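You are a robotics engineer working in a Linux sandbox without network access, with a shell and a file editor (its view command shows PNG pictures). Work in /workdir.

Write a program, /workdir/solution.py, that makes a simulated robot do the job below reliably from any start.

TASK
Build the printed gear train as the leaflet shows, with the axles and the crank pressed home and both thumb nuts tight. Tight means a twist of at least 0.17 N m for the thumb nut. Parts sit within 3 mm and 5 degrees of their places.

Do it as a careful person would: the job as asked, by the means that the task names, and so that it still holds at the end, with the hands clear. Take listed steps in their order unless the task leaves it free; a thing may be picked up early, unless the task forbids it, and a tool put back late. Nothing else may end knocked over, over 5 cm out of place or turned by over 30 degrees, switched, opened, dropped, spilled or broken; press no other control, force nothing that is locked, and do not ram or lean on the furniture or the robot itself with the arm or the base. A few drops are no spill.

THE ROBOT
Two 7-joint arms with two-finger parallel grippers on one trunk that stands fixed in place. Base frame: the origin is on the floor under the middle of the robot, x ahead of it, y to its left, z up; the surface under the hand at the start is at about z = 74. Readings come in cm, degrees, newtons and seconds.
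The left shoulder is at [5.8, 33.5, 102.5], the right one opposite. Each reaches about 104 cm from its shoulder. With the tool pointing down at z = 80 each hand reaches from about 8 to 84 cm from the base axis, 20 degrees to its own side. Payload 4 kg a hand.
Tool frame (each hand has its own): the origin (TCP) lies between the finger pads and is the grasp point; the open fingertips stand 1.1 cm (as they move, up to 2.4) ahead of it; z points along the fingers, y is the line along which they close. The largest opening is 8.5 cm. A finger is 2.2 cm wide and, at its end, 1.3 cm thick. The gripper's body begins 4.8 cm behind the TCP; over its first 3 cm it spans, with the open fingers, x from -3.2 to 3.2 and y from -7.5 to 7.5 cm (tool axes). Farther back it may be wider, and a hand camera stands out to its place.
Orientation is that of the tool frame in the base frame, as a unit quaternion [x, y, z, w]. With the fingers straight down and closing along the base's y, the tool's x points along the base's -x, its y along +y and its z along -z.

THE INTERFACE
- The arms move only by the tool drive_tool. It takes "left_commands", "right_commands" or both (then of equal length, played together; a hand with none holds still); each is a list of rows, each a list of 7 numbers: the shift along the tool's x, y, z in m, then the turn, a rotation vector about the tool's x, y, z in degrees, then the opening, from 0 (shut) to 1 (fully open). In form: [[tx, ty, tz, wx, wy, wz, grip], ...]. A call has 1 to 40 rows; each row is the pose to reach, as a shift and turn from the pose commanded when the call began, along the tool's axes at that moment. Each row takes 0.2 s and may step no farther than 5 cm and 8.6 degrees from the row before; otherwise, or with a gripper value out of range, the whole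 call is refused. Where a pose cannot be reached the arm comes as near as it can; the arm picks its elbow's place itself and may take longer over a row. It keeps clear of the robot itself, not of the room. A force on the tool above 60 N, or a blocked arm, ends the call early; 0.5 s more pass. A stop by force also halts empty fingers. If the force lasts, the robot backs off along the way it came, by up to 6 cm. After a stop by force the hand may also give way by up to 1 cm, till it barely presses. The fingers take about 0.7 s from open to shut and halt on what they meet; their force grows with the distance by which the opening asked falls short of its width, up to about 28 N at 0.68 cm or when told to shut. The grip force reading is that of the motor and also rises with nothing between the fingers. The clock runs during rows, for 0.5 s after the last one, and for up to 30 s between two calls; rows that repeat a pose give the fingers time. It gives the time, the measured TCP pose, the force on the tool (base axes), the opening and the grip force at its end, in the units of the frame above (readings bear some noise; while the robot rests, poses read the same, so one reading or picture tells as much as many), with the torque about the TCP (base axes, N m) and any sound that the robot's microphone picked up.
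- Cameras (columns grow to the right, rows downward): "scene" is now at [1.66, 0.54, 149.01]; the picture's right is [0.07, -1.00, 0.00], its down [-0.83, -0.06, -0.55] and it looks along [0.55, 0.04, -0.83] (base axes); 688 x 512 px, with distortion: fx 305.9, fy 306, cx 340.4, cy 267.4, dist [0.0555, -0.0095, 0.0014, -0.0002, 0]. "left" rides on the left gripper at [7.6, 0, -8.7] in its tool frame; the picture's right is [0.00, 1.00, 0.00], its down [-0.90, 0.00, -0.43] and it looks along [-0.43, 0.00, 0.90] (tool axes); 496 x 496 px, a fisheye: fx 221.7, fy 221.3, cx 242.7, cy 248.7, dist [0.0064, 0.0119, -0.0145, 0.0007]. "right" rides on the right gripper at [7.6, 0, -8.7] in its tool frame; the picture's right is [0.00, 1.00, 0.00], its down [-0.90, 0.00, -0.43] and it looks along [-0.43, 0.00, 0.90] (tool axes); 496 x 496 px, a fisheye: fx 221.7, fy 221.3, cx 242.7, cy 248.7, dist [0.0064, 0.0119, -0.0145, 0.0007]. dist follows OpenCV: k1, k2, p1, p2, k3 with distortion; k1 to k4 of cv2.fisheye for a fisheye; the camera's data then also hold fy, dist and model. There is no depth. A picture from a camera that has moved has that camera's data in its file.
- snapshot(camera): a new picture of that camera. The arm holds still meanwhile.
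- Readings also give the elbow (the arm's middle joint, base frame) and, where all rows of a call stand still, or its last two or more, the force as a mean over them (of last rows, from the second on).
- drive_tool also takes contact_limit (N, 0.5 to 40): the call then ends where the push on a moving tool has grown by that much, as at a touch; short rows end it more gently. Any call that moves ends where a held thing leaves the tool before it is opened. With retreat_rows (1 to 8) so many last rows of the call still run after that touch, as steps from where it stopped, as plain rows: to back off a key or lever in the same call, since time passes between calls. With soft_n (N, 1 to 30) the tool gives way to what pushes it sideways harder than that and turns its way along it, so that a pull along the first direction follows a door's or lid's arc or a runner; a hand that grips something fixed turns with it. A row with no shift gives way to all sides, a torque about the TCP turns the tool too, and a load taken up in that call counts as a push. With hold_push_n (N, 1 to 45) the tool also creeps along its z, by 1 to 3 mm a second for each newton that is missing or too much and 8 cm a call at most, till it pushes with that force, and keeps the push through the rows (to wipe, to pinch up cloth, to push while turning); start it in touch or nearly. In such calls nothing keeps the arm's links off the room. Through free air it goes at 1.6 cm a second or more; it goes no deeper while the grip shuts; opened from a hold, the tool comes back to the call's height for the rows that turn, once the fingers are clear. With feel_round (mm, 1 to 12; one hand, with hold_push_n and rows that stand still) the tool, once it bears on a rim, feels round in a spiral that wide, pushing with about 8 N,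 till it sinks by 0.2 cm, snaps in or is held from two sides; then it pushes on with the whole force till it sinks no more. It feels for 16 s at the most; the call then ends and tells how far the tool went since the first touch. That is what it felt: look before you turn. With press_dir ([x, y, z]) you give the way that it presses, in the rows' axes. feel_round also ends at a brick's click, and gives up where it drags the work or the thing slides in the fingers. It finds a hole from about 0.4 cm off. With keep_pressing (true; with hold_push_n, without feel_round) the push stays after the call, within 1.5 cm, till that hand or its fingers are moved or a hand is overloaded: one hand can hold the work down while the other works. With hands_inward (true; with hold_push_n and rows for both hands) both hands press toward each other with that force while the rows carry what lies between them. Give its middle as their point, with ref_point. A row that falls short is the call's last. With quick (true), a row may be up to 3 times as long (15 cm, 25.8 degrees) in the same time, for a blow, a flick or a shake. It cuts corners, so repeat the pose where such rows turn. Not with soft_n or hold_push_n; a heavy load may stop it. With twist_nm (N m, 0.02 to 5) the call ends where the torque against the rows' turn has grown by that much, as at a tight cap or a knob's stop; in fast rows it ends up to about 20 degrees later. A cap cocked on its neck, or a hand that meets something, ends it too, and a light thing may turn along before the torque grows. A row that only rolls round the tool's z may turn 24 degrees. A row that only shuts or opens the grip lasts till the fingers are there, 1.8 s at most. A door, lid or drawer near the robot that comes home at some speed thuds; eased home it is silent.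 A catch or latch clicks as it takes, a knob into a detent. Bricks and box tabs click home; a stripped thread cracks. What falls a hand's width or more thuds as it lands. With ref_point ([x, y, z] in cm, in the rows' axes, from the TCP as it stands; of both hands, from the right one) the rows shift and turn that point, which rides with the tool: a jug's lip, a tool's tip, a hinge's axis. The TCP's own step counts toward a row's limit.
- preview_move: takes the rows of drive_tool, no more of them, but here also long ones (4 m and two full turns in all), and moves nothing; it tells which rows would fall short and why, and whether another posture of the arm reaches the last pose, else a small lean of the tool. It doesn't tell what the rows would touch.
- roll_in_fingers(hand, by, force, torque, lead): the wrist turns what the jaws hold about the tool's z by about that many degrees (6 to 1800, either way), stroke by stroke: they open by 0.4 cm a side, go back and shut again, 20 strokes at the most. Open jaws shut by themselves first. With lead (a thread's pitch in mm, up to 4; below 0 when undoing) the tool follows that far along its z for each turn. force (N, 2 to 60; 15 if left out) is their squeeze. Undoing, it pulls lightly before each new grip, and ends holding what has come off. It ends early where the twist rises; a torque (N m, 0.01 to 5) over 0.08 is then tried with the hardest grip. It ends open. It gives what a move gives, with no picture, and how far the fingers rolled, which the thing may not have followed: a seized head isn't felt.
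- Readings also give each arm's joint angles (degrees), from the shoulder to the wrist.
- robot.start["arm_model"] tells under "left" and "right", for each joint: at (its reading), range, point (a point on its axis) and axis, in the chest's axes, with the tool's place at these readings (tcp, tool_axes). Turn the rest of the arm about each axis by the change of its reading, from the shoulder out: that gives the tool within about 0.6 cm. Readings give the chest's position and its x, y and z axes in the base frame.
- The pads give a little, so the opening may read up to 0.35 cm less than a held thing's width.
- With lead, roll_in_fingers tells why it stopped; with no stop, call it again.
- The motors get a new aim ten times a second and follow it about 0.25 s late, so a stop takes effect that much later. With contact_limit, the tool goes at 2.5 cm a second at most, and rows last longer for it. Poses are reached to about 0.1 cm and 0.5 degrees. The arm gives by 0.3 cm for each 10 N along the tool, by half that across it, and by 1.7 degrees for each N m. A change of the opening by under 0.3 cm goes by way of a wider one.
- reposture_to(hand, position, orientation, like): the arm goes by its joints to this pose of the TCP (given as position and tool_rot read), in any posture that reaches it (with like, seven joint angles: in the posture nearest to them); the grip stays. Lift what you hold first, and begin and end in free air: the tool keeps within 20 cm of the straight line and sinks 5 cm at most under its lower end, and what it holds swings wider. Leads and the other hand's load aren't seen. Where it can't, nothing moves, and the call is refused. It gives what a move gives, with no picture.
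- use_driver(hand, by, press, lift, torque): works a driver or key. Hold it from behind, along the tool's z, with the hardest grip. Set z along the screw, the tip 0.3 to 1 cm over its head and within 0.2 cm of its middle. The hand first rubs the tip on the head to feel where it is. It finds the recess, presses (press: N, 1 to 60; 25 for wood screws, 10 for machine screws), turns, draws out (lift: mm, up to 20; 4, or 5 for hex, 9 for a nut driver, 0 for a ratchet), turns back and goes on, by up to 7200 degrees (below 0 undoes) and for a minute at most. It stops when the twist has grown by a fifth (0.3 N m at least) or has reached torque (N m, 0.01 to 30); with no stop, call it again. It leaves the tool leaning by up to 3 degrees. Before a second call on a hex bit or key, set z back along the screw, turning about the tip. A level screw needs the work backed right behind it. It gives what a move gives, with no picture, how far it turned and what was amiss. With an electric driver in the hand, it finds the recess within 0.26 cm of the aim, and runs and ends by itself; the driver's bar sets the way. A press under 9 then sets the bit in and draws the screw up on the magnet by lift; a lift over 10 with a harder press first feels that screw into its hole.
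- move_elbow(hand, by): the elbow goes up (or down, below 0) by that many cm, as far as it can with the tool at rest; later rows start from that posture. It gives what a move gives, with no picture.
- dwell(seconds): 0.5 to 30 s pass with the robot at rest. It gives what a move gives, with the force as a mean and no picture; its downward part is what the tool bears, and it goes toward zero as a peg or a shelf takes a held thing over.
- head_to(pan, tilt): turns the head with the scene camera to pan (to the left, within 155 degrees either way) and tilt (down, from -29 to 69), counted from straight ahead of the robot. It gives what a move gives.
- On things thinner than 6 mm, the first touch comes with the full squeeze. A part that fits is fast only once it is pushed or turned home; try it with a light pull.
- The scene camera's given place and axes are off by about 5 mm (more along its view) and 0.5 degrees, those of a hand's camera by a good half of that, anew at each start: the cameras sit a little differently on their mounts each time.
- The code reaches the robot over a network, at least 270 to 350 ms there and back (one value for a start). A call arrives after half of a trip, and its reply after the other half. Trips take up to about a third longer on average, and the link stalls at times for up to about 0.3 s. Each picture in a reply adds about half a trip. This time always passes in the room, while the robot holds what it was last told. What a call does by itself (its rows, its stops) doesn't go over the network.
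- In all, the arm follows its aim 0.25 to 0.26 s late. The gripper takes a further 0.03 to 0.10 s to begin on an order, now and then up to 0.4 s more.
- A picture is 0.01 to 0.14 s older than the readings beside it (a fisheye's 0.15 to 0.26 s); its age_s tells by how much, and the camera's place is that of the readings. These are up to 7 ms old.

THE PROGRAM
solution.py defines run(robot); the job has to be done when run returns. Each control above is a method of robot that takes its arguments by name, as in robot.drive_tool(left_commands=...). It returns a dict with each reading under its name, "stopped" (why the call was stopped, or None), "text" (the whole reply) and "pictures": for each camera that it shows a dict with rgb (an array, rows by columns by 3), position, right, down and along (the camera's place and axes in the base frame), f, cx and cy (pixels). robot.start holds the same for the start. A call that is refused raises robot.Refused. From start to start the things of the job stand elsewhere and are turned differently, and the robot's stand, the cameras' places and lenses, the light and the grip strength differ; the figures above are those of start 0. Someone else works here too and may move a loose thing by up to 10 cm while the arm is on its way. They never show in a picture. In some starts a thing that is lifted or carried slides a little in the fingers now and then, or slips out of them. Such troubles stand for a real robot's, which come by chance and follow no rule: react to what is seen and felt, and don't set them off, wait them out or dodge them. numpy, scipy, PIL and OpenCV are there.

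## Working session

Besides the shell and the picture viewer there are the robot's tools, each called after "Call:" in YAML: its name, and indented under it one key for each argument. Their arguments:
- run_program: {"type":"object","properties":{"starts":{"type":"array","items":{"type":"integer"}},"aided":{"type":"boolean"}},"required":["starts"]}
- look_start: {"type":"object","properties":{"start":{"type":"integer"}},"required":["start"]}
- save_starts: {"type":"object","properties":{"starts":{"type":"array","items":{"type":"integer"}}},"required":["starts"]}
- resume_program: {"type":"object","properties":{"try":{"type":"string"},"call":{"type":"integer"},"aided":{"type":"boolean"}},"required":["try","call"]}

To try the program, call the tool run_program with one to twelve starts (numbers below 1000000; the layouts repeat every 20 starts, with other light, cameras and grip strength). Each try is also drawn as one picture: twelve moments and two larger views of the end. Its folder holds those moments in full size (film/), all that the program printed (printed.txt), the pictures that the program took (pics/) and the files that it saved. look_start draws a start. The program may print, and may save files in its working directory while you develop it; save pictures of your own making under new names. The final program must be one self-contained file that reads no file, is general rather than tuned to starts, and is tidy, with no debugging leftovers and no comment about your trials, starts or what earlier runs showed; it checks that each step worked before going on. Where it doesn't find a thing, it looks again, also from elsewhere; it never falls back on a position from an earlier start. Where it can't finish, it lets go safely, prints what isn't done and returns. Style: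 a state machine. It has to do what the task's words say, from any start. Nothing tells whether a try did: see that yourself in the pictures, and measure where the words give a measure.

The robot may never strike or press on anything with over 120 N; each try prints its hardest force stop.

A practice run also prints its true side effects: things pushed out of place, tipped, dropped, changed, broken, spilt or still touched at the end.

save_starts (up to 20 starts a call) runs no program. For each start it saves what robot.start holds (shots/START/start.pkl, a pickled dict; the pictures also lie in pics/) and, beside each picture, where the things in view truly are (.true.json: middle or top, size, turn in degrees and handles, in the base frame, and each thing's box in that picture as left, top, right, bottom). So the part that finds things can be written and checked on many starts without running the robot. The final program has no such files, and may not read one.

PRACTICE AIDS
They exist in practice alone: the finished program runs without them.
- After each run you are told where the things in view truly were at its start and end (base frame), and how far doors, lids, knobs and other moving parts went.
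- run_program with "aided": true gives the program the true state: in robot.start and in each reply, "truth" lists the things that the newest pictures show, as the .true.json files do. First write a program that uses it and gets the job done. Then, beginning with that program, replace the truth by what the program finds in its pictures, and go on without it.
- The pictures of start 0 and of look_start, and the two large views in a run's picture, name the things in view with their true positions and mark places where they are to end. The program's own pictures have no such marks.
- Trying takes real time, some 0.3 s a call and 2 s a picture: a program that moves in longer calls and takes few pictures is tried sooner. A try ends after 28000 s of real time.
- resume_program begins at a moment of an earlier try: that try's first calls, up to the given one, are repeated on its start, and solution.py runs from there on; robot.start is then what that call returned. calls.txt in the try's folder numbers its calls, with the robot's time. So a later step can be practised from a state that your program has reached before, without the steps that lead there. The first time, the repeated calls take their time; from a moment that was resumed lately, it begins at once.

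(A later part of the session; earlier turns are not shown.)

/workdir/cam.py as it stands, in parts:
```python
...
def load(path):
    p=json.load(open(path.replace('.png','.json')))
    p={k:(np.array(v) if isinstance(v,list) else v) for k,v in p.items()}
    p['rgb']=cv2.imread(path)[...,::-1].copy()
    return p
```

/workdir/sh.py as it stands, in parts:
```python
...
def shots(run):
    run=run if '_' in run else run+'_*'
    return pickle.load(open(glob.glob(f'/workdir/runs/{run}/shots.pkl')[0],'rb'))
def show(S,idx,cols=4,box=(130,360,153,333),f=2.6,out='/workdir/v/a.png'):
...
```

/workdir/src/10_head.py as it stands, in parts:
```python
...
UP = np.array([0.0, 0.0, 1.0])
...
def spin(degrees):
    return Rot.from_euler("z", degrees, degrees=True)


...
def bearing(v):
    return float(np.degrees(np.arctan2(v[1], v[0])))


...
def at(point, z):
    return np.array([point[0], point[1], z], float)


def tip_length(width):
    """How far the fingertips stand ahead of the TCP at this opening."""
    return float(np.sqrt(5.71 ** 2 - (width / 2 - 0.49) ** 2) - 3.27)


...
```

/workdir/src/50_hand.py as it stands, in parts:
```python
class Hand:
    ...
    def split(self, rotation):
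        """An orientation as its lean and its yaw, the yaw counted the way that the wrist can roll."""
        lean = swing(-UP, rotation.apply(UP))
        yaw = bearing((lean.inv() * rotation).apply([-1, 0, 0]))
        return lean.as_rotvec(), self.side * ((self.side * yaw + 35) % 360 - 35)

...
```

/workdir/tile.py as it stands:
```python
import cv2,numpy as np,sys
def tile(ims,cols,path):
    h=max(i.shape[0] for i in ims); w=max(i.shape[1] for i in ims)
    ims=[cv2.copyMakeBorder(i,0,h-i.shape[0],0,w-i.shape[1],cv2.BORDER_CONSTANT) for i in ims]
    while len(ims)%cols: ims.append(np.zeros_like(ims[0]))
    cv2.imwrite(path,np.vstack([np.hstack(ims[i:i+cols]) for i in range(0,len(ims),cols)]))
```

View /workdir/runs/011_start21/film.png

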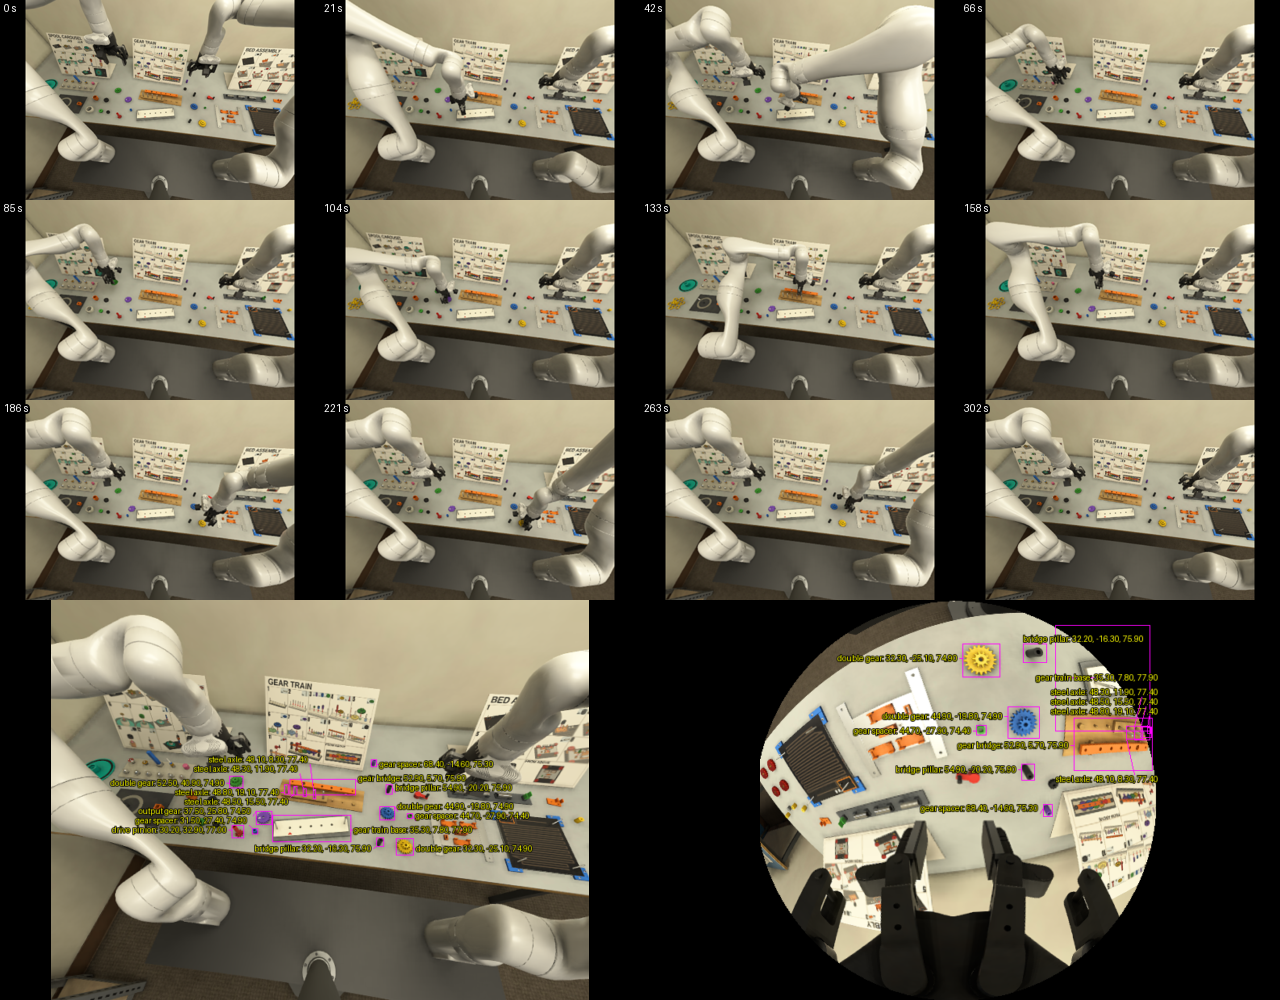

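```bash
cd /workdir; python3 - <<'E'
import pickle,numpy as np
for s in range(20):
  d=pickle.load(open(f'shots/{s}/start.pkl','rb'))
  print(s,*[(np.round(d[h+'_position']).astype(int).tolist(),np.round(d[h+'_joint angles']).astype(int).tolist()) for h in('left','right')])
E
```

```text
0 ([48, 25, 100], [-23, 26, -50, 91, 21, 72, 150]) ([44, -13, 107], [0, 22, -41, 81, 14, 83, 139])
1 ([45, 30, 109], [-20, 13, -30, 85, 7, 83, 170]) ([44, -12, 110], [7, 20, -32, 76, 10, 87, 142])
2 ([38, 1, 103], [42, 20, -4, 84, 2, 75, 133]) ([55, -45, 100], [16, 34, 51, 79, -26, 79, -144])
3 ([48, 26, 102], [-9, 19, -25, 90, 8, 73, 163]) ([52, -15, 103], [0, 31, -36, 74, 18, 81, 145])
4 ([45, 31, 110], [-46, 39, -97, 83, 40, 100, 136]) ([53, -10, 101], [7, 36, -35, 70, 20, 80, 140])
5 ([46, 49, 103], [2, 20, 34, 89, -12, 75, -146]) ([38, 0, 107], [47, 20, 1, 77, 0, 83, 134])
6 ([44, 13, 110], [3, 20, -37, 76, 12, 87, 141]) ([40, -23, 110], [-41, 18, -77, 89, 18, 87, 144])
7 ([48, 26, 106], [-25, 23, -51, 83, 18, 82, 153]) ([52, -16, 101], [-4, 32, -41, 78, 21, 78, 143])
8 ([44, 12, 105], [6, 21, -33, 82, 12, 80, 140]) ([51, -20, 104], [-13, 30, -50, 78, 23, 82, 144])
9 ([43, 15, 108], [-4, 18, -40, 83, 12, 83, 143]) ([49, -24, 101], [-29, 34, -67, 89, 32, 79, 139])
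10 ([49, 24, 101], [-10, 23, -31, 90, 12, 71, 157]) ([50, -22, 103], [-25, 33, -66, 83, 30, 82, 139])
11 ([46, 6, 110], [24, 24, -17, 67, 7, 90, 141]) ([51, -37, 107], [35, 27, 65, 80, -24, 88, -152])
12 ([43, 15, 105], [0, 19, -36, 87, 11, 78, 144]) ([46, -29, 107], [-42, 33, -81, 85, 32, 89, 141])
13 ([47, 27, 102], [-19, 20, -37, 91, 12, 73, 160]) ([52, -17, 100], [-5, 32, -42, 80, 21, 76, 143])
14 ([48, 26, 108], [-23, 21, -48, 82, 16, 84, 156]) ([52, -14, 100], [-1, 34, -40, 76, 22, 77, 141])
15 ([42, 18, 109], [2, 12, -25, 85, 5, 84, 153]) ([44, -14, 110], [0, 19, -39, 77, 12, 88, 142])
16 ([45, 10, 108], [14, 22, -25, 76, 9, 84, 142]) ([41, -35, 109], [115, -38, 75, 94, 36, 96, 141])
17 ([44, 13, 105], [3, 20, -35, 84, 11, 79, 142]) ([48, -25, 102], [-26, 29, -58, 88, 25, 77, 146])
18 ([44, 14, 106], [5, 18, -30, 84, 9, 80, 145]) ([42, -20, 107], [-18, 15, -50, 90, 12, 80, 147])
19 ([46, 29, 110], [-26, 18, -45, 81, 12, 86, 162]) ([52, -16, 100], [-4, 33, -41, 79, 22, 76, 142])
```

```bash
cd /workdir; cat > src/20_view.py <<'E'


class View:
    """A picture together with the camera that took it."""

    def __init__(self, picture, hand=None):
        self.rgb = np.asarray(picture["rgb"], np.uint8)
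        self.hand = hand
        self.fisheye = picture["model"] == "fisheye"
        self.dist = np.array(picture["dist"], float)
        self.focal = np.array([picture["f"], picture["fy"]], float)
        self.centre = np.array([picture["cx"], picture["cy"]], float)
        self.given = (np.array(picture["position"], float),
                      np.array([picture["right"], picture["down"], picture["along"]], float))
        self.remount(hand.mount if hand else np.zeros(6))
        self.valid = self.clear_area(hand)
        self.grey = self.grey_level()

    def remount(self, mount):
        """Applies a correction of the camera's seat: a shift and a turn in the camera's own axes."""
        origin, axes = self.given
        self.origin = origin + mount[:3] @ axes
        self.axes = Rot.from_rotvec(mount[3:], degrees=True).as_matrix().T @ axes

    def project(self, points):
        q = (np.asarray(points, float) - self.origin) @ self.axes.T
        d = self.dist
        if self.fisheye:
            r = np.hypot(q[..., 0], q[..., 1]) + 1e-12
            angle = np.minimum(np.arctan2(r, q[..., 2]), 1.4)
            t = angle * angle
            xy = q[..., :2] * (angle * (1 + t * (d[0] + t * (d[1] + t * (d[2] + t * d[3])))) / r)[..., None]
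        else:
            a, b = (np.clip(q[..., i] / np.maximum(q[..., 2], 1e-6), -2, 2) for i in (0, 1))
            t = a * a + b * b
            k = 1 + t * (d[0] + t * (d[1] + t * d[4]))
            xy = np.stack([a * k + 2 * d[2] * a * b + d[3] * (t + 2 * a * a),
                           b * k + d[2] * (t + 2 * b * b) + 2 * d[3] * a * b], -1)
        return self.centre + self.focal * xy

    def on_level(self, pixel, z):
        """The point at height z that a pixel shows."""
        wanted = (np.asarray(pixel, float) - self.centre) / self.focal
        xy = wanted.copy()
        for _ in range(6):
            r = np.linalg.norm(xy) + 1e-12
            ray = np.array([*(xy * np.sin(r) / r), np.cos(r)] if self.fisheye else [*xy, 1.0]) @ self.axes
            xy += wanted - (self.project(self.origin + ray) - self.centre) / self.focal
        return self.origin + ray * (z - self.origin[2]) / min(ray[2], -1e-3)

    def clear_area(self, hand):
        """The pixels that are inside the lens's circle and not covered by the gripper."""
        valid = np.full(self.rgb.shape[:2], 0 if self.fisheye else 1, np.uint8)
        if hand:
            rows, columns = valid.shape
            cv2.circle(valid, (columns // 2, rows // 2), rows // 2 - 8, 1, -1)
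            for low, high in gripper_boxes(hand.width, slim=False)[:-2]:
                corners = self.project(hand.position + hand.rotation.apply(box(low, high, 3)))
                cv2.fillConvexPoly(valid, cv2.convexHull(np.round(corners).astype(np.int32)), 0)
            valid = cv2.erode(valid, np.ones((3, 3), np.uint8))
        return valid > 0

    def grey_level(self):
        """The colour that the grey table has in this picture."""
        pixels = self.rgb[::3, ::3][self.valid[::3, ::3]].astype(np.float32)
        top = pixels.max(1)
        pale = pixels[(top > 95) & (top < 250) & (top - pixels.min(1) < 0.33 * top)]
        return np.median(pale, 0) if len(pale) > 50 else np.full(3, 180, np.float32)

    def sees(self, points):
        uv = np.round(self.project(points)).astype(int)
        rows, columns = self.valid.shape
        inside = (uv[..., 0] >= 0) & (uv[..., 0] < columns) & (uv[..., 1] >= 0) & (uv[..., 1] < rows)
        return inside & self.valid[np.clip(uv[..., 1], 0, rows - 1), np.clip(uv[..., 0], 0, columns - 1)]

    def balanced(self, window=np.s_[:, :]):
        """Colours in units of the table's grey."""
        return self.rgb[window].astype(np.float32) / self.grey

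    def sample(self, uv):
        uv = np.asarray(uv, np.float32)
        return cv2.remap(self.balanced(), uv[..., 0], uv[..., 1], cv2.INTER_CUBIC)

    def pixel_size(self, point):
        return float(np.linalg.norm(point - self.origin) / self.focal[0])
E
cat > src/15_shapes.py <<'E'


def box(low, high, count=2):
    """A grid of points that fills a box."""
    axes = [np.linspace(a, b, n) for a, b, n in zip(low, high, np.broadcast_to(count, 3))]
    return np.stack(np.meshgrid(*axes), -1).reshape(-1, 3)


def circle(radius, z=0.0, x=0.0, count=24):
    angle = np.arange(count) * 2 * np.pi / count
    return np.column_stack([x + radius * np.cos(angle), radius * np.sin(angle), np.full(count, float(z))])


def rod(radius, bottom, top, x=0.0):
    return np.vstack([circle(radius, bottom, x), circle(radius, top, x)])


def gripper_boxes(width, slim=True):
    """The gripper as boxes in the tool frame: fingers, their links, body, wrist and camera."""
    half, tip = width / 2, tip_length(width)
    boxes = []
    for side in (1, -1):
        boxes += [((-1.1, side * half, tip - 3.8), (1.1, side * (half + 1.35), tip)),
                  ((-1.4, side * (half + 0.3), tip - 5.5), (1.4, side * (half + (3.0 if slim else 4.2)), tip - 3.0)),
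                  ((-1.9, side * 1.3, -6.0), (1.9, side * min(7.5, half + (4.0 if slim else 5.0)), tip - 5.0))]
    return boxes + [((-3.2, -5.5, -8.0), (3.2, 5.5, -4.8)),
                    ((-4.6, -4.6, -30.0), (4.6, 4.6, -9.0)),
                    ((4.0, -2.2, -12.5), (10.0, 2.2, -7.6))]
E
cat > dv.py <<'E'
import sys,glob,pickle,types,numpy as np,cv2
sys.path.insert(0,'/workdir')
from tile import tile
np.set_printoptions(precision=2,suppress=True,linewidth=200)
exec(''.join(open(f).read() for f in sorted(glob.glob('/workdir/src/[0-9]*.py'))))
def pks(run):
    d=glob.glob(f'/workdir/runs/{run}')[0]; import os
    if os.path.exists(d+'/shots.pkl'): return pickle.load(open(d+'/shots.pkl','rb'))
    S=[]; f=open(d+'/shots.pks','rb')
    while True:
        try: p=pickle.load(f)
        except EOFError: return S
        p['rgb']=cv2.imdecode(p['rgb'],1); S.append(p)
def views(run,mounts=None,only=None):
    V=[]; H={h:types.SimpleNamespace(name=h,mount=np.zeros(6) if mounts is None else mounts[h]) for h in('left','right')}
    for i,p in enumerate(pks(run)):
        if only and not only(i,p): V.append(None); continue
        h=H.get(p['hand'])
        if h: h.width,h.position,h.rotation=p['width'],np.array(p['tcp']),Rot.from_quat(p['quat'])
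        v=View(p,h); v.tag=p['tag']; v.truth=p['truth']; v.i=i; v.p=p; V.append(v)
    return V
DATA=['010_start8','010_start17']+['011_start%d'%s for s in(21,22,23,24,25,27,29,31,34,38,39)]
def crop(v,P,r=45,f=4):
    u=np.round(v.project(P)).astype(int); im=cv2.getRectSubPix(np.ascontiguousarray(v.rgb[...,::-1]),(2*r,2*r),(float(u[0]),float(u[1])))
    return cv2.resize(im,None,fx=f,fy=f,interpolation=cv2.INTER_CUBIC)
def label(im,t): cv2.putText(im,str(t),(4,16),0,.5,(0,0,255),1); return im
E
python3 - <<'E'
from dv import *
import collections
st=collections.defaultdict(list); ims=[]
for run in DATA:
    V=views(run)
    for v in V:
        if not v.tag.startswith(('top','over','lift')) : continue
        for t in v.truth:
            c=np.array(t['centre'])
            if t['tilt']>3 or np.linalg.norm(c-v.origin)>26: continue
            n=t['name'].split()[-1]; r={'gear':1.9,'spacer':.62,'pillar':.62,'nut':.75,'pinion':.58}.get(n)
            if n=='bridge': P=c+spin(t['yaw']).apply(box((-6,.7,.4),(6,.7,.4),(9,1,1)))
            elif r: P=at(c,t['foot_top_z'][0]+.8 if n=='gear' else t['foot_top_z'][1])+circle(r)
            else: continue
            if not v.sees(P).all(): continue
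            col=np.median(v.sample(v.project(P)[None])[0],0); h,s,val=cv2.cvtColor(col[None,None],cv2.COLOR_RGB2HSV)[0,0]
            key=n if n in('pillar','nut','pinion','bridge') else 'yellow' if h<80 else 'green' if h<170 else 'blue' if h<245 else 'purple'
            st[key].append(((h+30)%360-30,s,val))
    print(run,*[np.percentile([v.grey for v in V if v.hand and v.hand.name==h],[0,100],axis=0).astype(int).tolist() for h in('left','right')])
    if len(ims)<8:
        for v in [v for v in V if v.tag.startswith('carry')][:2]:
            im=v.rgb[...,::-1].copy(); cs,_=cv2.findContours(v.valid.astype(np.uint8),cv2.RETR_LIST,1); cv2.drawContours(im,cs,-1,(0,255,255),1); ims.append(cv2.resize(im[200:480,110:380],None,fx=1.5,fy=1.5))
for k,a in st.items(): print(k,len(a),np.percentile(a,[2,10,50,90,98],axis=0).T.round(2).tolist())
tile(ims[:8],4,'v/a.png')
E
```

```text
010_start8 [[185, 175, 144], [228, 217, 182]] [[152, 153, 132], [186, 190, 167]]
010_start17 [[187, 183, 155], [221, 218, 186]] [[188, 185, 155], [215, 212, 179]]
011_start21 [[179, 169, 143], [216, 205, 173]] [[180, 178, 159], [218, 217, 194]]
011_start22 [[184, 175, 148], [219, 211, 179]] [[164, 165, 148], [216, 217, 196]]
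011_start23 [[150, 149, 131], [198, 195, 170]] [[141, 139, 120], [167, 164, 142]]
011_start24 [[150, 144, 120], [182, 174, 146]] [[148, 140, 115], [203, 191, 160]]
011_start25 [[159, 157, 133], [200, 197, 168]] [[143, 141, 125], [180, 176, 156]]
011_start27 [[179, 174, 152], [215, 210, 184]] [[160, 156, 137], [211, 206, 184]]
011_start29 [[153, 146, 128], [184, 177, 156]] [[162, 158, 137], [200, 198, 176]]
011_start31 [[172, 168, 146], [202, 196, 173]] [[156, 145, 117], [199, 192, 163]]
011_start34 [[156, 150, 128], [187, 180, 154]] [[157, 154, 133], [190, 185, 161]]
011_start38 [[166, 164, 139], [205, 204, 173]] [[163, 158, 133], [218, 211, 177]]
011_start39 [[176, 167, 145], [217, 207, 180]] [[151, 149, 128], [207, 204, 176]]
pillar 137 [[-15.62, 6.82, 34.82, 250.74, 309.79], [0.01, 0.01, 0.03, 0.07, 0.11], [0.22, 0.25, 0.34, 0.62, 0.87]]
pinion 64 [[-18.19, 0.31, 3.26, 14.0, 41.95], [0.01, 0.03, 0.5, 0.7, 0.75], [0.59, 0.71, 0.94, 1.06, 1.11]]
green 140 [[103.6, 113.03, 114.6, 116.15, 119.95], [0.1, 0.29, 0.46, 0.6, 0.62], [0.57, 0.71, 0.87, 0.97, 1.05]]
purple 153 [[260.16, 261.54, 263.83, 265.88, 270.21], [0.24, 0.38, 0.51, 0.59, 0.61], [0.65, 0.71, 0.95, 1.1, 1.14]]
blue 156 [[210.42, 215.06, 218.62, 221.26, 222.88], [0.06, 0.44, 0.62, 0.69, 0.72], [0.78, 0.85, 1.02, 1.1, 1.14]]
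bridge 62 [[20.66, 23.48, 24.74, 28.04, 29.72], [0.46, 0.6, 0.7, 0.79, 0.86], [0.82, 1.08, 1.25, 1.4, 1.45]]
yellow 89 [[44.31, 45.05, 46.71, 48.34, 50.27], [0.61, 0.67, 0.74, 0.81, 0.9], [0.99, 1.07, 1.21, 1.31, 1.32]]
```

View /workdir/v/a.png

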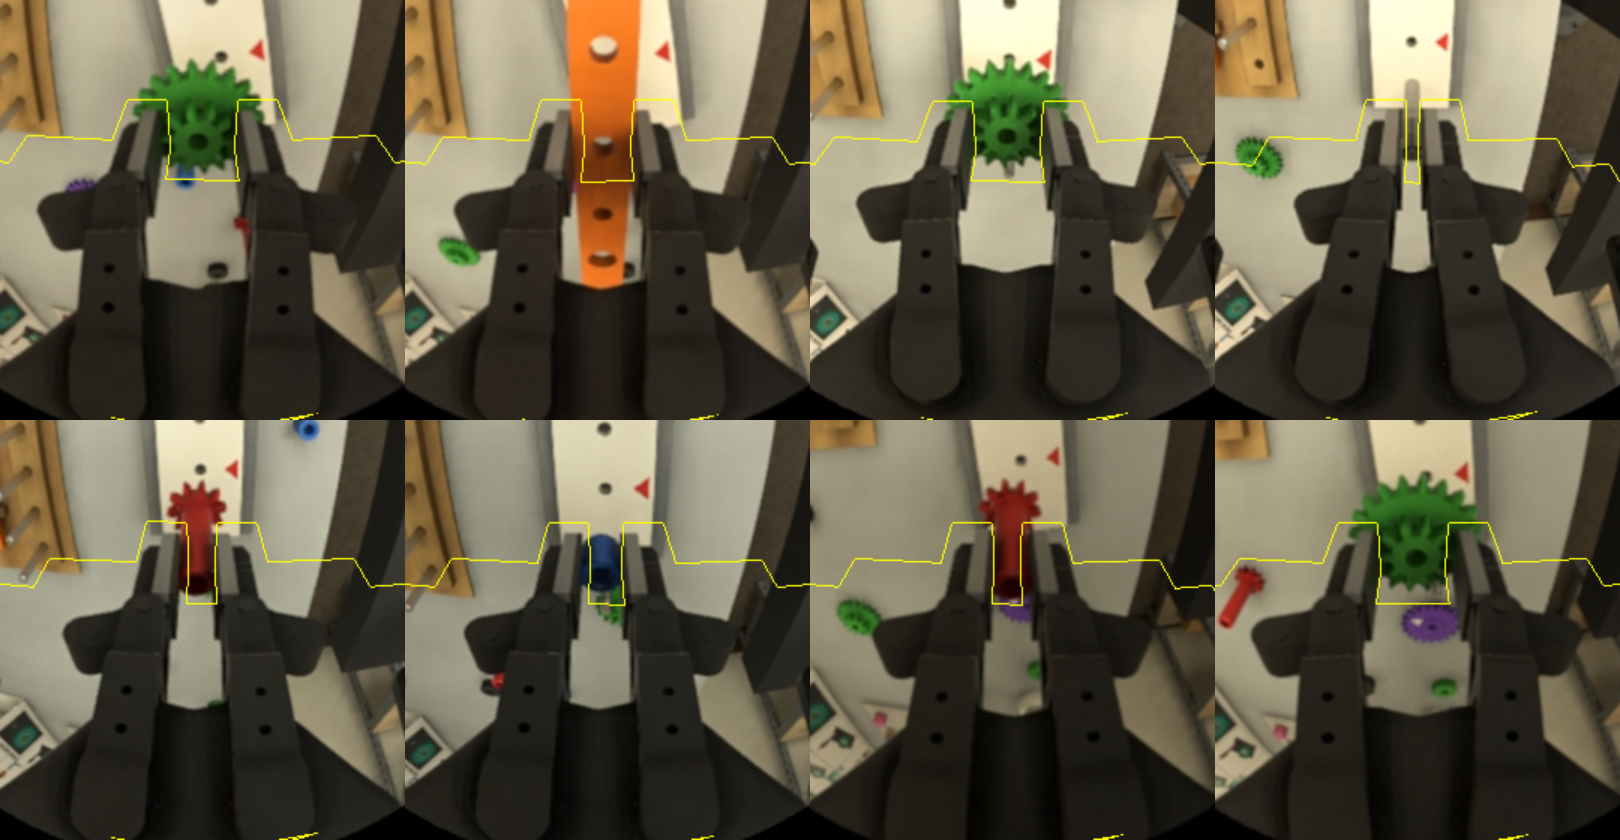

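```bash
cd /workdir; python3 - <<'E'
import re
s=open('src/20_view.py').read()
s=s.replace('''            for low, high in gripper_boxes(hand.width, slim=False)[:-2]:
''','''            half, tip = hand.width / 2, tip_length(hand.width)
            covers = [((-3.2, -20, -8.0), (3.2, 20, -6.0))]
            for side in (1, -1):
                covers += [((-1.1, side * half, tip - 4.0), (1.0, side * (half + 1.5), tip - 0.1)),
                           ((-1.1, side * half, tip - 7.0), (1.3, side * (half + 4.5), tip - 3.0)),
                           ((-1.1, side * (half + 3), -8.0), (2.0, side * 14, tip - 5.0))]
            for low, high in covers:
''')
open('src/20_view.py','w').write(s)
s=open('src/15_shapes.py').read()
s=s.replace("def gripper_boxes(width, slim=True)","def gripper_boxes(width)").replace("(3.0 if slim else 4.2)","3.0").replace("(4.0 if slim else 5.0)","4.0")
s=s.replace('''

def box(low''','''

class Pose:
    """A place and an orientation."""

    def __init__(self, p, r=Rot.identity()):
        self.p, self.r = np.array(p, float), r

    def __call__(self, points):
        return np.asarray(points, float) @ self.r.as_matrix().T + self.p

    def __mul__(self, other):
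        return Pose(self(other.p), self.r * other.r)

    def inverse(self):
        back = self.r.inv()
        return Pose(-back.apply(self.p), back)

    def nudged(self, twist, pivot=(0, 0, 0)):
        """Shifted by twist[:3] and turned by twist[3:] (degrees) about a point of its own."""
        turn, centre = Rot.from_rotvec(twist[3:], degrees=True), self(pivot)
        return Pose(centre + twist[:3] + turn.apply(self.p - centre), turn * self.r)

    axis = property(lambda self: self.r.apply(UP))
    tilt = property(lambda self: float(np.degrees(np.arccos(np.clip(self.axis[2], -1, 1)))))
    yaw = property(lambda self: bearing(self.r.apply([1, 0, 0])))


def box(low''',1)
open('src/15_shapes.py','w').write(s)
E
cat > src/30_fit.py <<'E'


HUES = {"red": (-25, 13, 0.33), "orange": (15, 31.5, 0.5), "wood": (28, 42, 0.33), "yellow": (41, 65, 0.42),
        "green": (85, 150, 0.27), "blue": (195, 238, 0.3), "purple": (245, 295, 0.27)}
X, Y, Z, ROLL, PITCH, YAW = np.eye(6)


def paint(colours, name):
    """How surely each pixel has the named colour, from 0 to 1."""
    if "+" in name:
        return np.max([paint(colours, one) for one in name.split("+")], 0)
    hue, saturation, value = np.moveaxis(cv2.cvtColor(np.maximum(colours, 0), cv2.COLOR_RGB2HSV), -1, 0)
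    if name == "black":
        return np.clip((0.7 - value) / 0.22, 0, 1) * (saturation < 0.3)
    low, high, edge = HUES[name]
    return np.clip(saturation / edge - 0.5, 0, 1) * ((hue - low) % 360 < high - low) * (value > 0.12)


def blurred(image, sigma):
    return cv2.GaussianBlur(image, (0, 0), sigma)


class Patch:
    """The piece of a picture around a part, for comparing the part's outline with a model's."""

    FINE = 4

    def __init__(self, view, colour, points, margin):
        self.view = view
        uv, pad = view.project(points), margin / view.pixel_size(points.mean(0)) + 3
        limit = view.valid.shape[::-1]
        self.corner = np.clip(uv.min(0) - pad, 0, np.subtract(limit, 2)).astype(int)
        end = np.clip(uv.max(0) + pad, self.corner + 2, limit).astype(int)
        window = np.s_[self.corner[1]:end[1], self.corner[0]:end[0]]
        self.valid = view.valid[window].astype(np.float32)
        self.seen = paint(view.balanced(window), colour).astype(np.float32) * self.valid
        contours = cv2.findContours((self.seen > 0.5).astype(np.uint8), cv2.RETR_EXTERNAL, cv2.CHAIN_APPROX_SIMPLE)[0]
        filled = cv2.drawContours(np.zeros(self.seen.shape, np.uint8), contours, -1, 1, -1)
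        self.seen = np.maximum(self.seen, cv2.erode(filled, np.ones((3, 3), np.uint8)))
        self.blobs = cv2.connectedComponents(filled)[1]

    def draw(self, solids, pose):
        rows, columns = self.seen.shape
        canvas = np.zeros((rows * self.FINE, columns * self.FINE), np.uint8)
        for solid in solids:
            uv = ((self.view.project(pose(solid)) - self.corner + 0.5) * self.FINE - 0.5) * 16
            cv2.fillConvexPoly(canvas, cv2.convexHull(np.round(uv).astype(np.int32)), 255, cv2.LINE_8, 4)
        return cv2.resize(canvas, (columns, rows), interpolation=cv2.INTER_AREA) * self.valid / 255

    def overlap(self, solids, pose):
        """Intersection over union of the model's outline and the blobs that it touches."""
        model = self.draw(solids, pose) > 0.5
        seen = np.isin(self.blobs, np.setdiff1d(self.blobs[model], [0]))
        return float((model & seen).sum() / max((model | seen).sum(), 1))


def fit_outline(views, part, pose, freedoms, spread=None, reach=0.6):
    """Moves a part's model along the given freedoms till its outline matches the pictures.

    Returns the pose and the overlap in each view."""
    freedoms = np.array(freedoms, float)
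    patches = [Patch(view, part.colour, pose(part.points), reach + 0.6) for view in views]
    pixel = np.mean([view.pixel_size(pose(part.middle)) for view in views])
    units = np.where(np.abs(freedoms[:, :3]).any(1), pixel, np.degrees(pixel / part.radius))
    stiffness = (units / spread) ** 2 * 0.6 if spread is not None else np.zeros(len(units))
    x = np.zeros(len(units))

    def placed(values):
        return pose.nudged((values * units) @ freedoms, part.middle)

    def misfit(values, sigma):
        model = placed(values)
        return np.concatenate([blurred(p.draw(part.solids, model) - p.seen, sigma).ravel() for p in patches])

    sigma = max(1.0, 0.6 * reach / pixel)
    while True:
        for _ in range(3):
            error, probe = misfit(x, sigma), 0.5 * sigma
            slopes = np.array([misfit(x + probe * e, sigma) - misfit(x - probe * e, sigma)
                               for e in np.eye(len(x))]) / (2 * probe)
            normal = slopes @ slopes.T
            normal += np.diag(stiffness + 0.002 * normal.trace() / len(x) + 1e-6)
            step = np.clip(np.linalg.solve(normal, -slopes @ error - stiffness * x), -2 * sigma, 2 * sigma)
            x += step
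            if np.abs(step).max() < 0.08 * sigma:
                break
        if sigma <= 1.0:
            return placed(x), [p.overlap(part.solids, placed(x)) for p in patches]
        sigma = max(1.0, sigma / 2)


class Rim:
    """Points on the edges of a flat face, with normals that point into the face."""

    def __init__(self, length, width, z, holes):
        along, across = np.linspace(-0.47, 0.47, 36), np.linspace(-0.4, 0.4, 10)
        points, normals = [], []
        for s in (1, -1):
            points += [np.column_stack([along * length, 0 * along + s * width / 2, 0 * along + z]),
                       np.column_stack([0 * across + s * length / 2, across * width, 0 * across + z])]
            normals += [np.tile([0, -s, 0], (36, 1)), np.tile([-s, 0, 0], (10, 1))]
        self.outer = 92
        for x, radius in holes:
            points.append(circle(radius, z, x, 18))
            normals.append(circle(1.0, 0, 0, 18))
        self.points, self.normals = np.vstack(points), np.vstack(normals).astype(float)

    def measure(self, view, pose, shade, reach, hidden=None):
        """Where the picture shows these edges: which ones, their pixels and their normals in the picture."""
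        points, normals = pose(self.points), pose.r.apply(self.normals)
        uv = view.project(points)
        tangent = view.project(points + 0.01 * np.cross(normals, pose.axis)) - uv
        n = tangent[:, ::-1] * [-1, 1] / np.linalg.norm(tangent, axis=1)[:, None]
        n *= np.sign(((view.project(points + 0.01 * normals) - uv) * n).sum(1))[:, None]
        offsets = np.arange(-reach - 2, reach + 2.01, 0.25)
        profiles = shade(view.sample(uv[:, None] + offsets[:, None] * n[:, None]))
        rise, offsets = gaussian_filter1d(profiles, 2.5, axis=1, order=1)[:, 7:-7] * 4, offsets[7:-7]
        peak = np.clip(rise.argmax(1), 1, len(offsets) - 2)
        before, top, after = (rise[np.arange(len(peak)), peak + d] for d in (-1, 0, 1))
        shift = offsets[peak] + 0.125 * (before - after) / np.minimum(before - 2 * top + after, -1e-6)
        sharp = ((view.origin - points) * normals).sum(1) > 0
        sharp[self.outer:] |= shade is brightness
        good = (top > before) & (top > after) & (top > 0.045) & sharp & view.sees(points)
        if hidden is not None:
            good &= ~hidden(view, points)
        return good, (uv + shift[:, None] * n)[good], n[good]

    def misfit(self, view, pose, measured):
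        good, uv, n = measured
        return ((view.project(pose(self.points[good])) - uv) * n).sum(1)

    def fit(self, views, pose, shade, freedoms, reaches, spread=3.0, hidden=None):
        """Returns the pose that matches the edges and how many edge points agree with it."""
        freedoms, x = np.array(freedoms, float), np.zeros(len(freedoms))
        for reach in reaches:
            found = [self.measure(view, pose.nudged(x @ freedoms), shade, reach, hidden) for view in views]

            def residuals(values):
                moved = pose.nudged(values @ freedoms)
                return np.concatenate([self.misfit(v, moved, m) for v, m in zip(views, found)] + [0.3 * values / spread])

            result = least_squares(residuals, x, loss="cauchy", f_scale=max(0.3, reach / 6), max_nfev=15)
            x = result.x
        return pose.nudged(x @ freedoms), int((np.abs(result.fun[:-len(x)]) < 0.6).sum())


def brightness(colours):
    return colours.mean(-1)


def orangeness(colours):
    return 1.6 * (colours[..., 0] - colours[..., 1])


def calibrate(hand, views, rim, base):
    """Finds how the camera really sits on the hand from several views of the base.

    Returns the base's pose and the share of edge points that agree with it."""
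    x = np.r_[hand.mount, np.zeros(4)]
    freedoms = np.array([X, Y, Z, YAW])
    spread = np.array([0.4] * 3 + [0.5] * 3 + [3.0, 3.0, 0.15, 5.0])
    start = base

    def settle(values):
        for view in views:
            view.remount(values[:6])
        return start.nudged(values[6:] @ freedoms)

    for reach in (12, 7, 4, 2, 1.5):
        base = settle(x)
        found = [rim.measure(view, base, brightness, reach) for view in views]

        def residuals(values):
            pose = settle(values)
            return np.concatenate([rim.misfit(v, pose, m) for v, m in zip(views, found)] + [0.3 * values / spread])

        result = least_squares(residuals, x, loss="cauchy", f_scale=max(0.3, reach / 6), max_nfev=15)
        x = result.x
    hand.mount = x[:6]
    return settle(x), float(np.mean(np.abs(result.fun[:-len(x)]) < 0.6))


class Grid:
    """Square cells on a level above the table, for top views and for heights."""

    def __init__(self, cell, low=(10.0, -75.0), high=(95.0, 75.0)):
        self.cell, self.low = cell, np.array(low, float)
        self.xy = np.stack(np.meshgrid(*(np.arange(a, b, cell) for a, b in zip(low, high)), indexing="ij"), -1)
        self.shape = self.xy.shape[:2]

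    def level(self, z):
        return np.dstack([self.xy, np.full(self.shape, z)])

    def index(self, points):
        cells = np.round((np.asarray(points)[..., :2] - self.low) / self.cell).astype(int)
        return tuple(np.clip(cells[..., i], 0, self.shape[i] - 1) for i in (0, 1))

    def footprint(self, points):
        mask = np.zeros(self.shape, np.uint8)
        corners = np.round((points[:, :2] - self.low)[:, ::-1] / self.cell * 16).astype(np.int32)
        return cv2.fillConvexPoly(mask, cv2.convexHull(corners), 1, cv2.LINE_8, 4) > 0

    def top_view(self, views, z):
        """The level z seen from above, each cell taken from the nearest camera that sees it."""
        points = self.level(z)
        colours, nearest = np.zeros((*self.shape, 3), np.float32), np.full(self.shape, np.inf)
        for view in views:
            distance = np.where(view.sees(points), np.linalg.norm(points - view.origin, axis=-1), np.inf)
            better = distance < nearest
            colours[better], nearest[better] = view.sample(view.project(points))[better], distance[better]
        return colours

    def find_bar(self, image, length, width):
        """The place and direction of the bright bar of this size that stands out most, and by how much."""
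        half = int((length / 2 + 2) / self.cell)
        u, v = np.mgrid[-half:half + 1, -half:half + 1] * self.cell
        image, best = image.astype(np.float32), (-1.0, None, 0.0)

        def attempt(yaw):
            c, s = np.cos(np.radians(yaw)), np.sin(np.radians(yaw))
            outside = np.maximum(np.abs(c * u + s * v) - length / 2, np.abs(c * v - s * u) - width / 2)
            inner, ring = (outside < 0) & (outside > -1.2), (outside > 0) & (outside < 0.9)
            score = cv2.filter2D(image, -1, (inner / inner.sum() - ring / ring.sum()).astype(np.float32))
            return float(score.max()), self.xy.reshape(-1, 2)[score.argmax()], yaw

        for yaws in (np.arange(-180, 0, 4.0), np.arange(-3, 3.1, 1.0)):
            best = max((attempt(best[2] + yaw) for yaw in yaws), key=lambda found: found[0])
        return best
E
cat > t_cal.py <<'E'
from dv import *
import time
RIM=Rim(26.4,6.0,1.95,[((i-2)*3.75,0.39) for i in range(5)])
M={}; ims=[]
for run in DATA:
    V=views(run); t=time.time()
    G=Grid(0.3,(15,-45),(80,45)); sv=[v for v in V if v.tag=='survey']
    top=G.top_view(sv[:2],75.95); sc,xy,yaw=G.find_bar(np.clip(top.min(2),0.55,1.3),26.4,6.0)
    tr=[t for t in V[0].truth if 'base' in t['name']][0]
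    base=Pose([*xy,74],spin(yaw)); out=f"{run} {sc:.2f} {xy-tr['centre'][:2]} {(yaw-tr['yaw']+90)%180-90:.0f}"
    M[run]={}
    for h in('left','right'):
        vs=[v for v in V if v.tag=='calib' and v.hand.name==h]
        b,ok=calibrate(vs[0].hand,vs,RIM,base); M[run][h]=vs[0].hand.mount; M[run]['base']=(b.p,b.yaw)
        out+=f" | {len(vs)} {ok:.2f} {b.p-[*tr['centre'][:2],74]} {b.yaw:.2f} {vs[0].hand.mount}"
    print(out,round(time.time()-t,1))
pickle.dump(M,open('mounts.pkl','wb'))
E
python3 t_cal.py
```

```text
010_start8 0.47 [-0.2  0.1] -1 | 5 0.99 [ 0.01 -0.08  0.01] -91.19 [-0.1   0.03 -0.32  0.15  0.06  0.4 ] | 5 1.00 [ 0.03 -0.07  0.01] -90.80 [-0.06  0.34  0.16 -0.12  0.41 -0.31] 1.8
010_start17 0.20 [34.1 15.6] 6 | 5 0.68 [36.48 12.06 -0.73] -126.93 [  0.04  -0.08  22.66  10.56 -33.08  -0.2 ] | 5 0.96 [37.73 10.79  0.  ] -105.42 [ -0.02  -0.03  20.57 -13.61  35.66  -0.09] 1.6
011_start21 0.43 [-0.2 -0. ] 0 | 2 1.00 [0.11 0.   0.01] -79.03 [ 0.07 -0.06  0.07 -0.21 -0.32 -0.12] | 5 0.99 [ 0.07 -0.02 -0.02] -77.99 [ 0.15 -0.01  0.25  0.19  0.11 -0.34] 1.1
011_start22 0.48 [ 0. -0.] -1 | 5 1.00 [-0.1   0.01 -0.04] -89.84 [ 0.1  -0.11 -0.55 -0.19  0.28 -0.33] | 4 0.97 [-0.09 -0.01  0.03] -89.54 [-0.03  0.17 -0.43 -0.01  0.23 -0.76] 0.9
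011_start23 0.49 [ 0.3 -0. ] -1 | 5 1.00 [ 0.08 -0.07  0.01] -89.25 [ 0.12 -0.19 -0.11  0.01 -0.1   0.17] | 5 0.99 [ 0.08 -0.06  0.05] -88.90 [ 0.15  0.02  0.3  -0.1   0.22 -0.3 ] 1.0
011_start24 0.41 [-0.3 -0.3] -1 | 4 0.99 [-0.08 -0.11 -0.01] -83.50 [-0.05 -0.04  0.36 -0.    0.06  0.08] | 5 0.98 [-0.07 -0.11  0.07] -83.09 [-0.03  0.1  -0.8   0.23 -0.38 -0.41] 0.8
011_start25 0.46 [0.1 0.1] -1 | 5 1.00 [ 0.01 -0.09  0.01] -98.06 [-0.04  0.1  -0.5   0.11  0.07 -0.06] | 5 1.00 [ 0.03 -0.06 -0.01] -98.01 [ 0.08 -0.17  0.13 -0.2  -0.09  0.33] 1.0
011_start27 0.47 [ 0.1 -0.4] 0 | 5 1.00 [ 0.08 -0.09 -0.03] -82.93 [ 0.18 -0.03  0.18 -0.03 -0.01 -0.14] | 5 0.99 [ 0.07 -0.08  0.04] -83.27 [-0.21 -0.22  0.07 -0.29  0.22  0.33] 1.0
011_start29 0.47 [-0.3 -0.1] -1 | 5 1.00 [ 0.04  0.02 -0.05] -91.29 [ 0.21  0.24 -0.03 -0.    0.15 -0.66] | 5 1.00 [0.03 0.02 0.04] -91.25 [ 0.51  0.04  0.33 -0.08  0.1  -0.12] 1.0
011_start31 0.49 [ 0.3 -0.2] -1 | 5 1.00 [-0.03 -0.11  0.01] -90.35 [ 0.24  0.09 -0.57 -0.13 -0.25  0.6 ] | 5 1.00 [-0.01 -0.1   0.03] -90.04 [ 0.03  0.13 -0.41  0.05  0.16  0.05] 1.0
011_start34 0.53 [-0.1 -0.2] -1 | 5 1.00 [-0.05  0.01  0.01] -89.50 [ 0.03  0.03  0.28  0.06 -0.37  0.41] | 5 1.00 [-0.02  0.    0.02] -88.98 [-0.19 -0.04 -0.12 -0.08  0.07  0.12] 1.0
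011_start38 0.47 [-0.4 -0.2] 1 | 5 1.00 [-0.03 -0.12 -0.03] -98.35 [ 0.1  -0.01 -0.21 -0.52  0.06 -0.27] | 5 0.99 [-0.03 -0.11  0.06] -98.53 [-0.    0.09  0.11 -0.23 -0.46 -0.18] 0.9
011_start39 0.46 [-0.5 -0.1] 0 | 5 1.00 [ 0.02  0.05 -0.02] -77.78 [ 0.25  0.46 -0.37  0.03  0.14 -0.39] | 5 0.99 [ 0.01  0.06 -0.01] -77.94 [ 0.16 -0.05 -0.22 -0.59 -0.06  0.05] 1.0
```

```bash
cd /workdir; python3 - <<'E'
s=open('src/30_fit.py').read()
a=s.index('def calibrate('); b=s.index('class Grid')
s=s[:a]+'''def calibrate(hands, views, rim, base):
    """Finds how the cameras really sit on the hands from views of the base from all round.

    Returns the base's pose and the share of edge points that agree with it."""
    x = np.concatenate([hand.mount for hand in hands] + [np.zeros(4)])
    spread = np.array(([0.4] * 3 + [0.5] * 3) * len(hands) + [3.0, 3.0, 0.15, 5.0])
    views = [view for view in views if view.hand in hands]

    def settle(values):
        for view in views:
            view.remount(values[6 * hands.index(view.hand):][:6])
        return base.nudged(values[-4:] @ np.array([X, Y, Z, YAW]))

    for reach in (1.0, 0.6, 0.35, 0.2, 0.12):
        pose = settle(x)
        found = [rim.measure(view, pose, brightness, max(1.5, reach / view.pixel_size(pose.p))) for view in views]

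        def residuals(values):
            moved = settle(values)
            return np.concatenate([rim.misfit(v, moved, m) for v, m in zip(views, found)] + [0.3 * values / spread])

        result = least_squares(residuals, x, loss="cauchy", f_scale=max(0.3, 2 * reach), max_nfev=15)
        x = result.x
    for i, hand in enumerate(hands):
        hand.mount = x[6 * i:][:6]
    return settle(x), float(np.mean(np.abs(result.fun[:-len(x)]) < 0.6))


'''+s[b:]
open('src/30_fit.py','w').write(s)
s=open('dv.py').read()
s=s.replace("types.SimpleNamespace(name=h,","NS(name=h,").replace("def pks","class NS:\n    def __init__(s,**k): s.__dict__.update(k)\ndef pks")
open('dv.py','w').write(s)
E
cat > t_cal.py <<'E'
from dv import *
import time
RIM=Rim(26.4,6.0,1.95,[((i-2)*3.75,0.39) for i in range(5)])
M={}; ims=[]
for run in DATA:
    V=views(run); t=time.time()
    G=Grid(0.3,(15,-45),(80,45)); sv=[v for v in V if v.tag=='survey']
    top=G.top_view(sv,75.95); sc,xy,yaw=G.find_bar(np.clip(top.min(2),0.55,1.3),26.4,6.0)
    tr=[t for t in V[0].truth if 'base' in t['name']][0]
    base=Pose([*xy,74],spin(yaw)); out=f"{run[4:]} {sc:.2f}"
    H=[V[0].hand,V[1].hand]; vs=[v for v in V if v.tag in('calib','survey')]
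    for hs in ([H[0]],[H[1]],H):
        b,ok=calibrate(hs,vs,RIM,base)
        out+=f" | {ok:.2f} {b.p-[*tr['centre'][:2],74]} {b.yaw:.2f}"
    M[run]={h.name:h.mount for h in H}; M[run]['base']=(b.p,b.yaw)
    print(out,round(time.time()-t,1))
pickle.dump(M,open('mounts.pkl','wb'))
E
python3 t_cal.py; echo "M=pickle.load(open('/workdir/mounts.pkl','rb'))" >> dv.py
python3 - <<'E'
from dv import *
ims=[]
run='011_start23'; V=views(run,M[run]); br=[t for t in V[0].truth if t['name']=='gear bridge'][0]; print(br)
c=np.array(br['centre'])
v=[v for v in V if v.tag=='top gear bridge'][0]
for w,z in ((v,74.5),([v for v in V if v.tag=='top axle'][1],74.5)):
  G=Grid(0.03,c[:2]-[9,19],c[:2]+[4,19]); im=(np.clip(G.top_view([w],z)*170,0,255)).astype(np.uint8)[::-1,::-1,::-1].copy()
  for dx in range(-9,5):
    for dy in range(-19,20): cv2.circle(im,(int((19-dy)/.03),int((4-dx)/.03)),2 if dx%5 or dy%5 else 4,(255,0,0),-1)
  ims.append(im); print(w.origin-c)
tile(ims,1,'v/a.png')
ims=[]
for run in DATA:
    V=views(run,M[run]); C=[t for v in V for t in v.truth or [] if 'crank' in t['name']]
    best=None
    G=Grid(0.25,(15,-60),(90,60)); sv=[v for v in V if v.tag in('survey',)]
    if len(ims)<6: ims.append(label((np.clip(G.top_view(sv,74)*170,0,255)).astype(np.uint8)[::-1,::-1,::-1].copy(),run))
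    print(run,C[:1])
tile(ims,3,'v/b.png')
E
```

```text
start8 0.43 | 0.92 [ 0.01 -0.09  0.06] -90.98 | 0.99 [ 0.03 -0.07  0.01] -91.00 | 0.96 [ 0.03 -0.08  0.03] -90.99 4.9
start17 0.37 | 1.00 [0.1  0.   0.01] -106.20 | 0.97 [0.08 0.   0.  ] -106.05 | 0.99 [0.09 0.   0.01] -106.16 3.0
start21 0.48 | 0.98 [ 0.11 -0.   -0.12] -78.63 | 0.99 [ 0.07 -0.01 -0.01] -78.48 | 0.99 [ 0.08 -0.01 -0.02] -78.55 2.1
start22 0.53 | 1.00 [-0.11  0.02 -0.03] -90.29 | 0.95 [-0.09 -0.    0.03] -90.27 | 0.97 [-0.1   0.01 -0.01] -90.25 2.8
start23 0.55 | 0.99 [ 0.09 -0.07  0.01] -88.88 | 1.00 [ 0.08 -0.06  0.06] -88.87 | 0.99 [ 0.08 -0.07  0.03] -88.87 2.9
start24 0.50 | 0.96 [-0.08 -0.11 -0.01] -83.28 | 0.98 [-0.07 -0.11  0.07] -83.30 | 0.97 [-0.08 -0.11  0.03] -83.26 2.5
start25 0.51 | 0.99 [ 0.01 -0.09  0.01] -98.00 | 0.99 [ 0.03 -0.07  0.02] -98.02 | 0.98 [ 0.02 -0.08 -0.  ] -97.99 3.1
start27 0.45 | 1.00 [ 0.08 -0.09 -0.03] -82.96 | 0.99 [ 0.07 -0.08  0.06] -83.09 | 0.99 [ 0.08 -0.09  0.01] -83.02 2.5
start29 0.52 | 1.00 [ 0.04  0.02 -0.06] -91.48 | 1.00 [0.03 0.02 0.03] -91.46 | 1.00 [ 0.04  0.02 -0.01] -91.45 3.1
start31 0.52 | 1.00 [-0.03 -0.11 -0.  ] -90.05 | 1.00 [-0.01 -0.1   0.03] -90.02 | 1.00 [-0.02 -0.11  0.01] -90.01 2.8
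start34 0.48 | 0.98 [-0.05  0.    0.02] -89.06 | 1.00 [-0.02  0.01  0.03] -89.07 | 0.98 [-0.03  0.    0.02] -89.05 2.6
start38 0.45 | 0.97 [-0.03 -0.13 -0.01] -98.55 | 0.97 [-0.03 -0.11  0.06] -98.48 | 0.97 [-0.03 -0.12  0.02] -98.50 2.9
start39 0.46 | 0.99 [ 0.02  0.05 -0.02] -77.88 | 0.99 [ 0.01  0.06 -0.  ] -77.96 | 0.99 [ 0.02  0.06 -0.02] -77.93 2.7
{'name': 'gear bridge', 'centre': [54.4, 10.9, 75.9], 'size': [26.2, 2.2, 0.8], 'yaw': -91.0, 'tilt': 0, 'foot_top_z': [75.5, 76.3]}
[-0.12 -0.23 18.83]
[-5.    9.11 18.68]
010_start8 []
010_start17 []
011_start21 []
011_start22 []
011_start23 []
011_start24 []
011_start25 []
011_start27 []
011_start29 []
011_start31 []
011_start34 []
011_start38 []
011_start39 []
```

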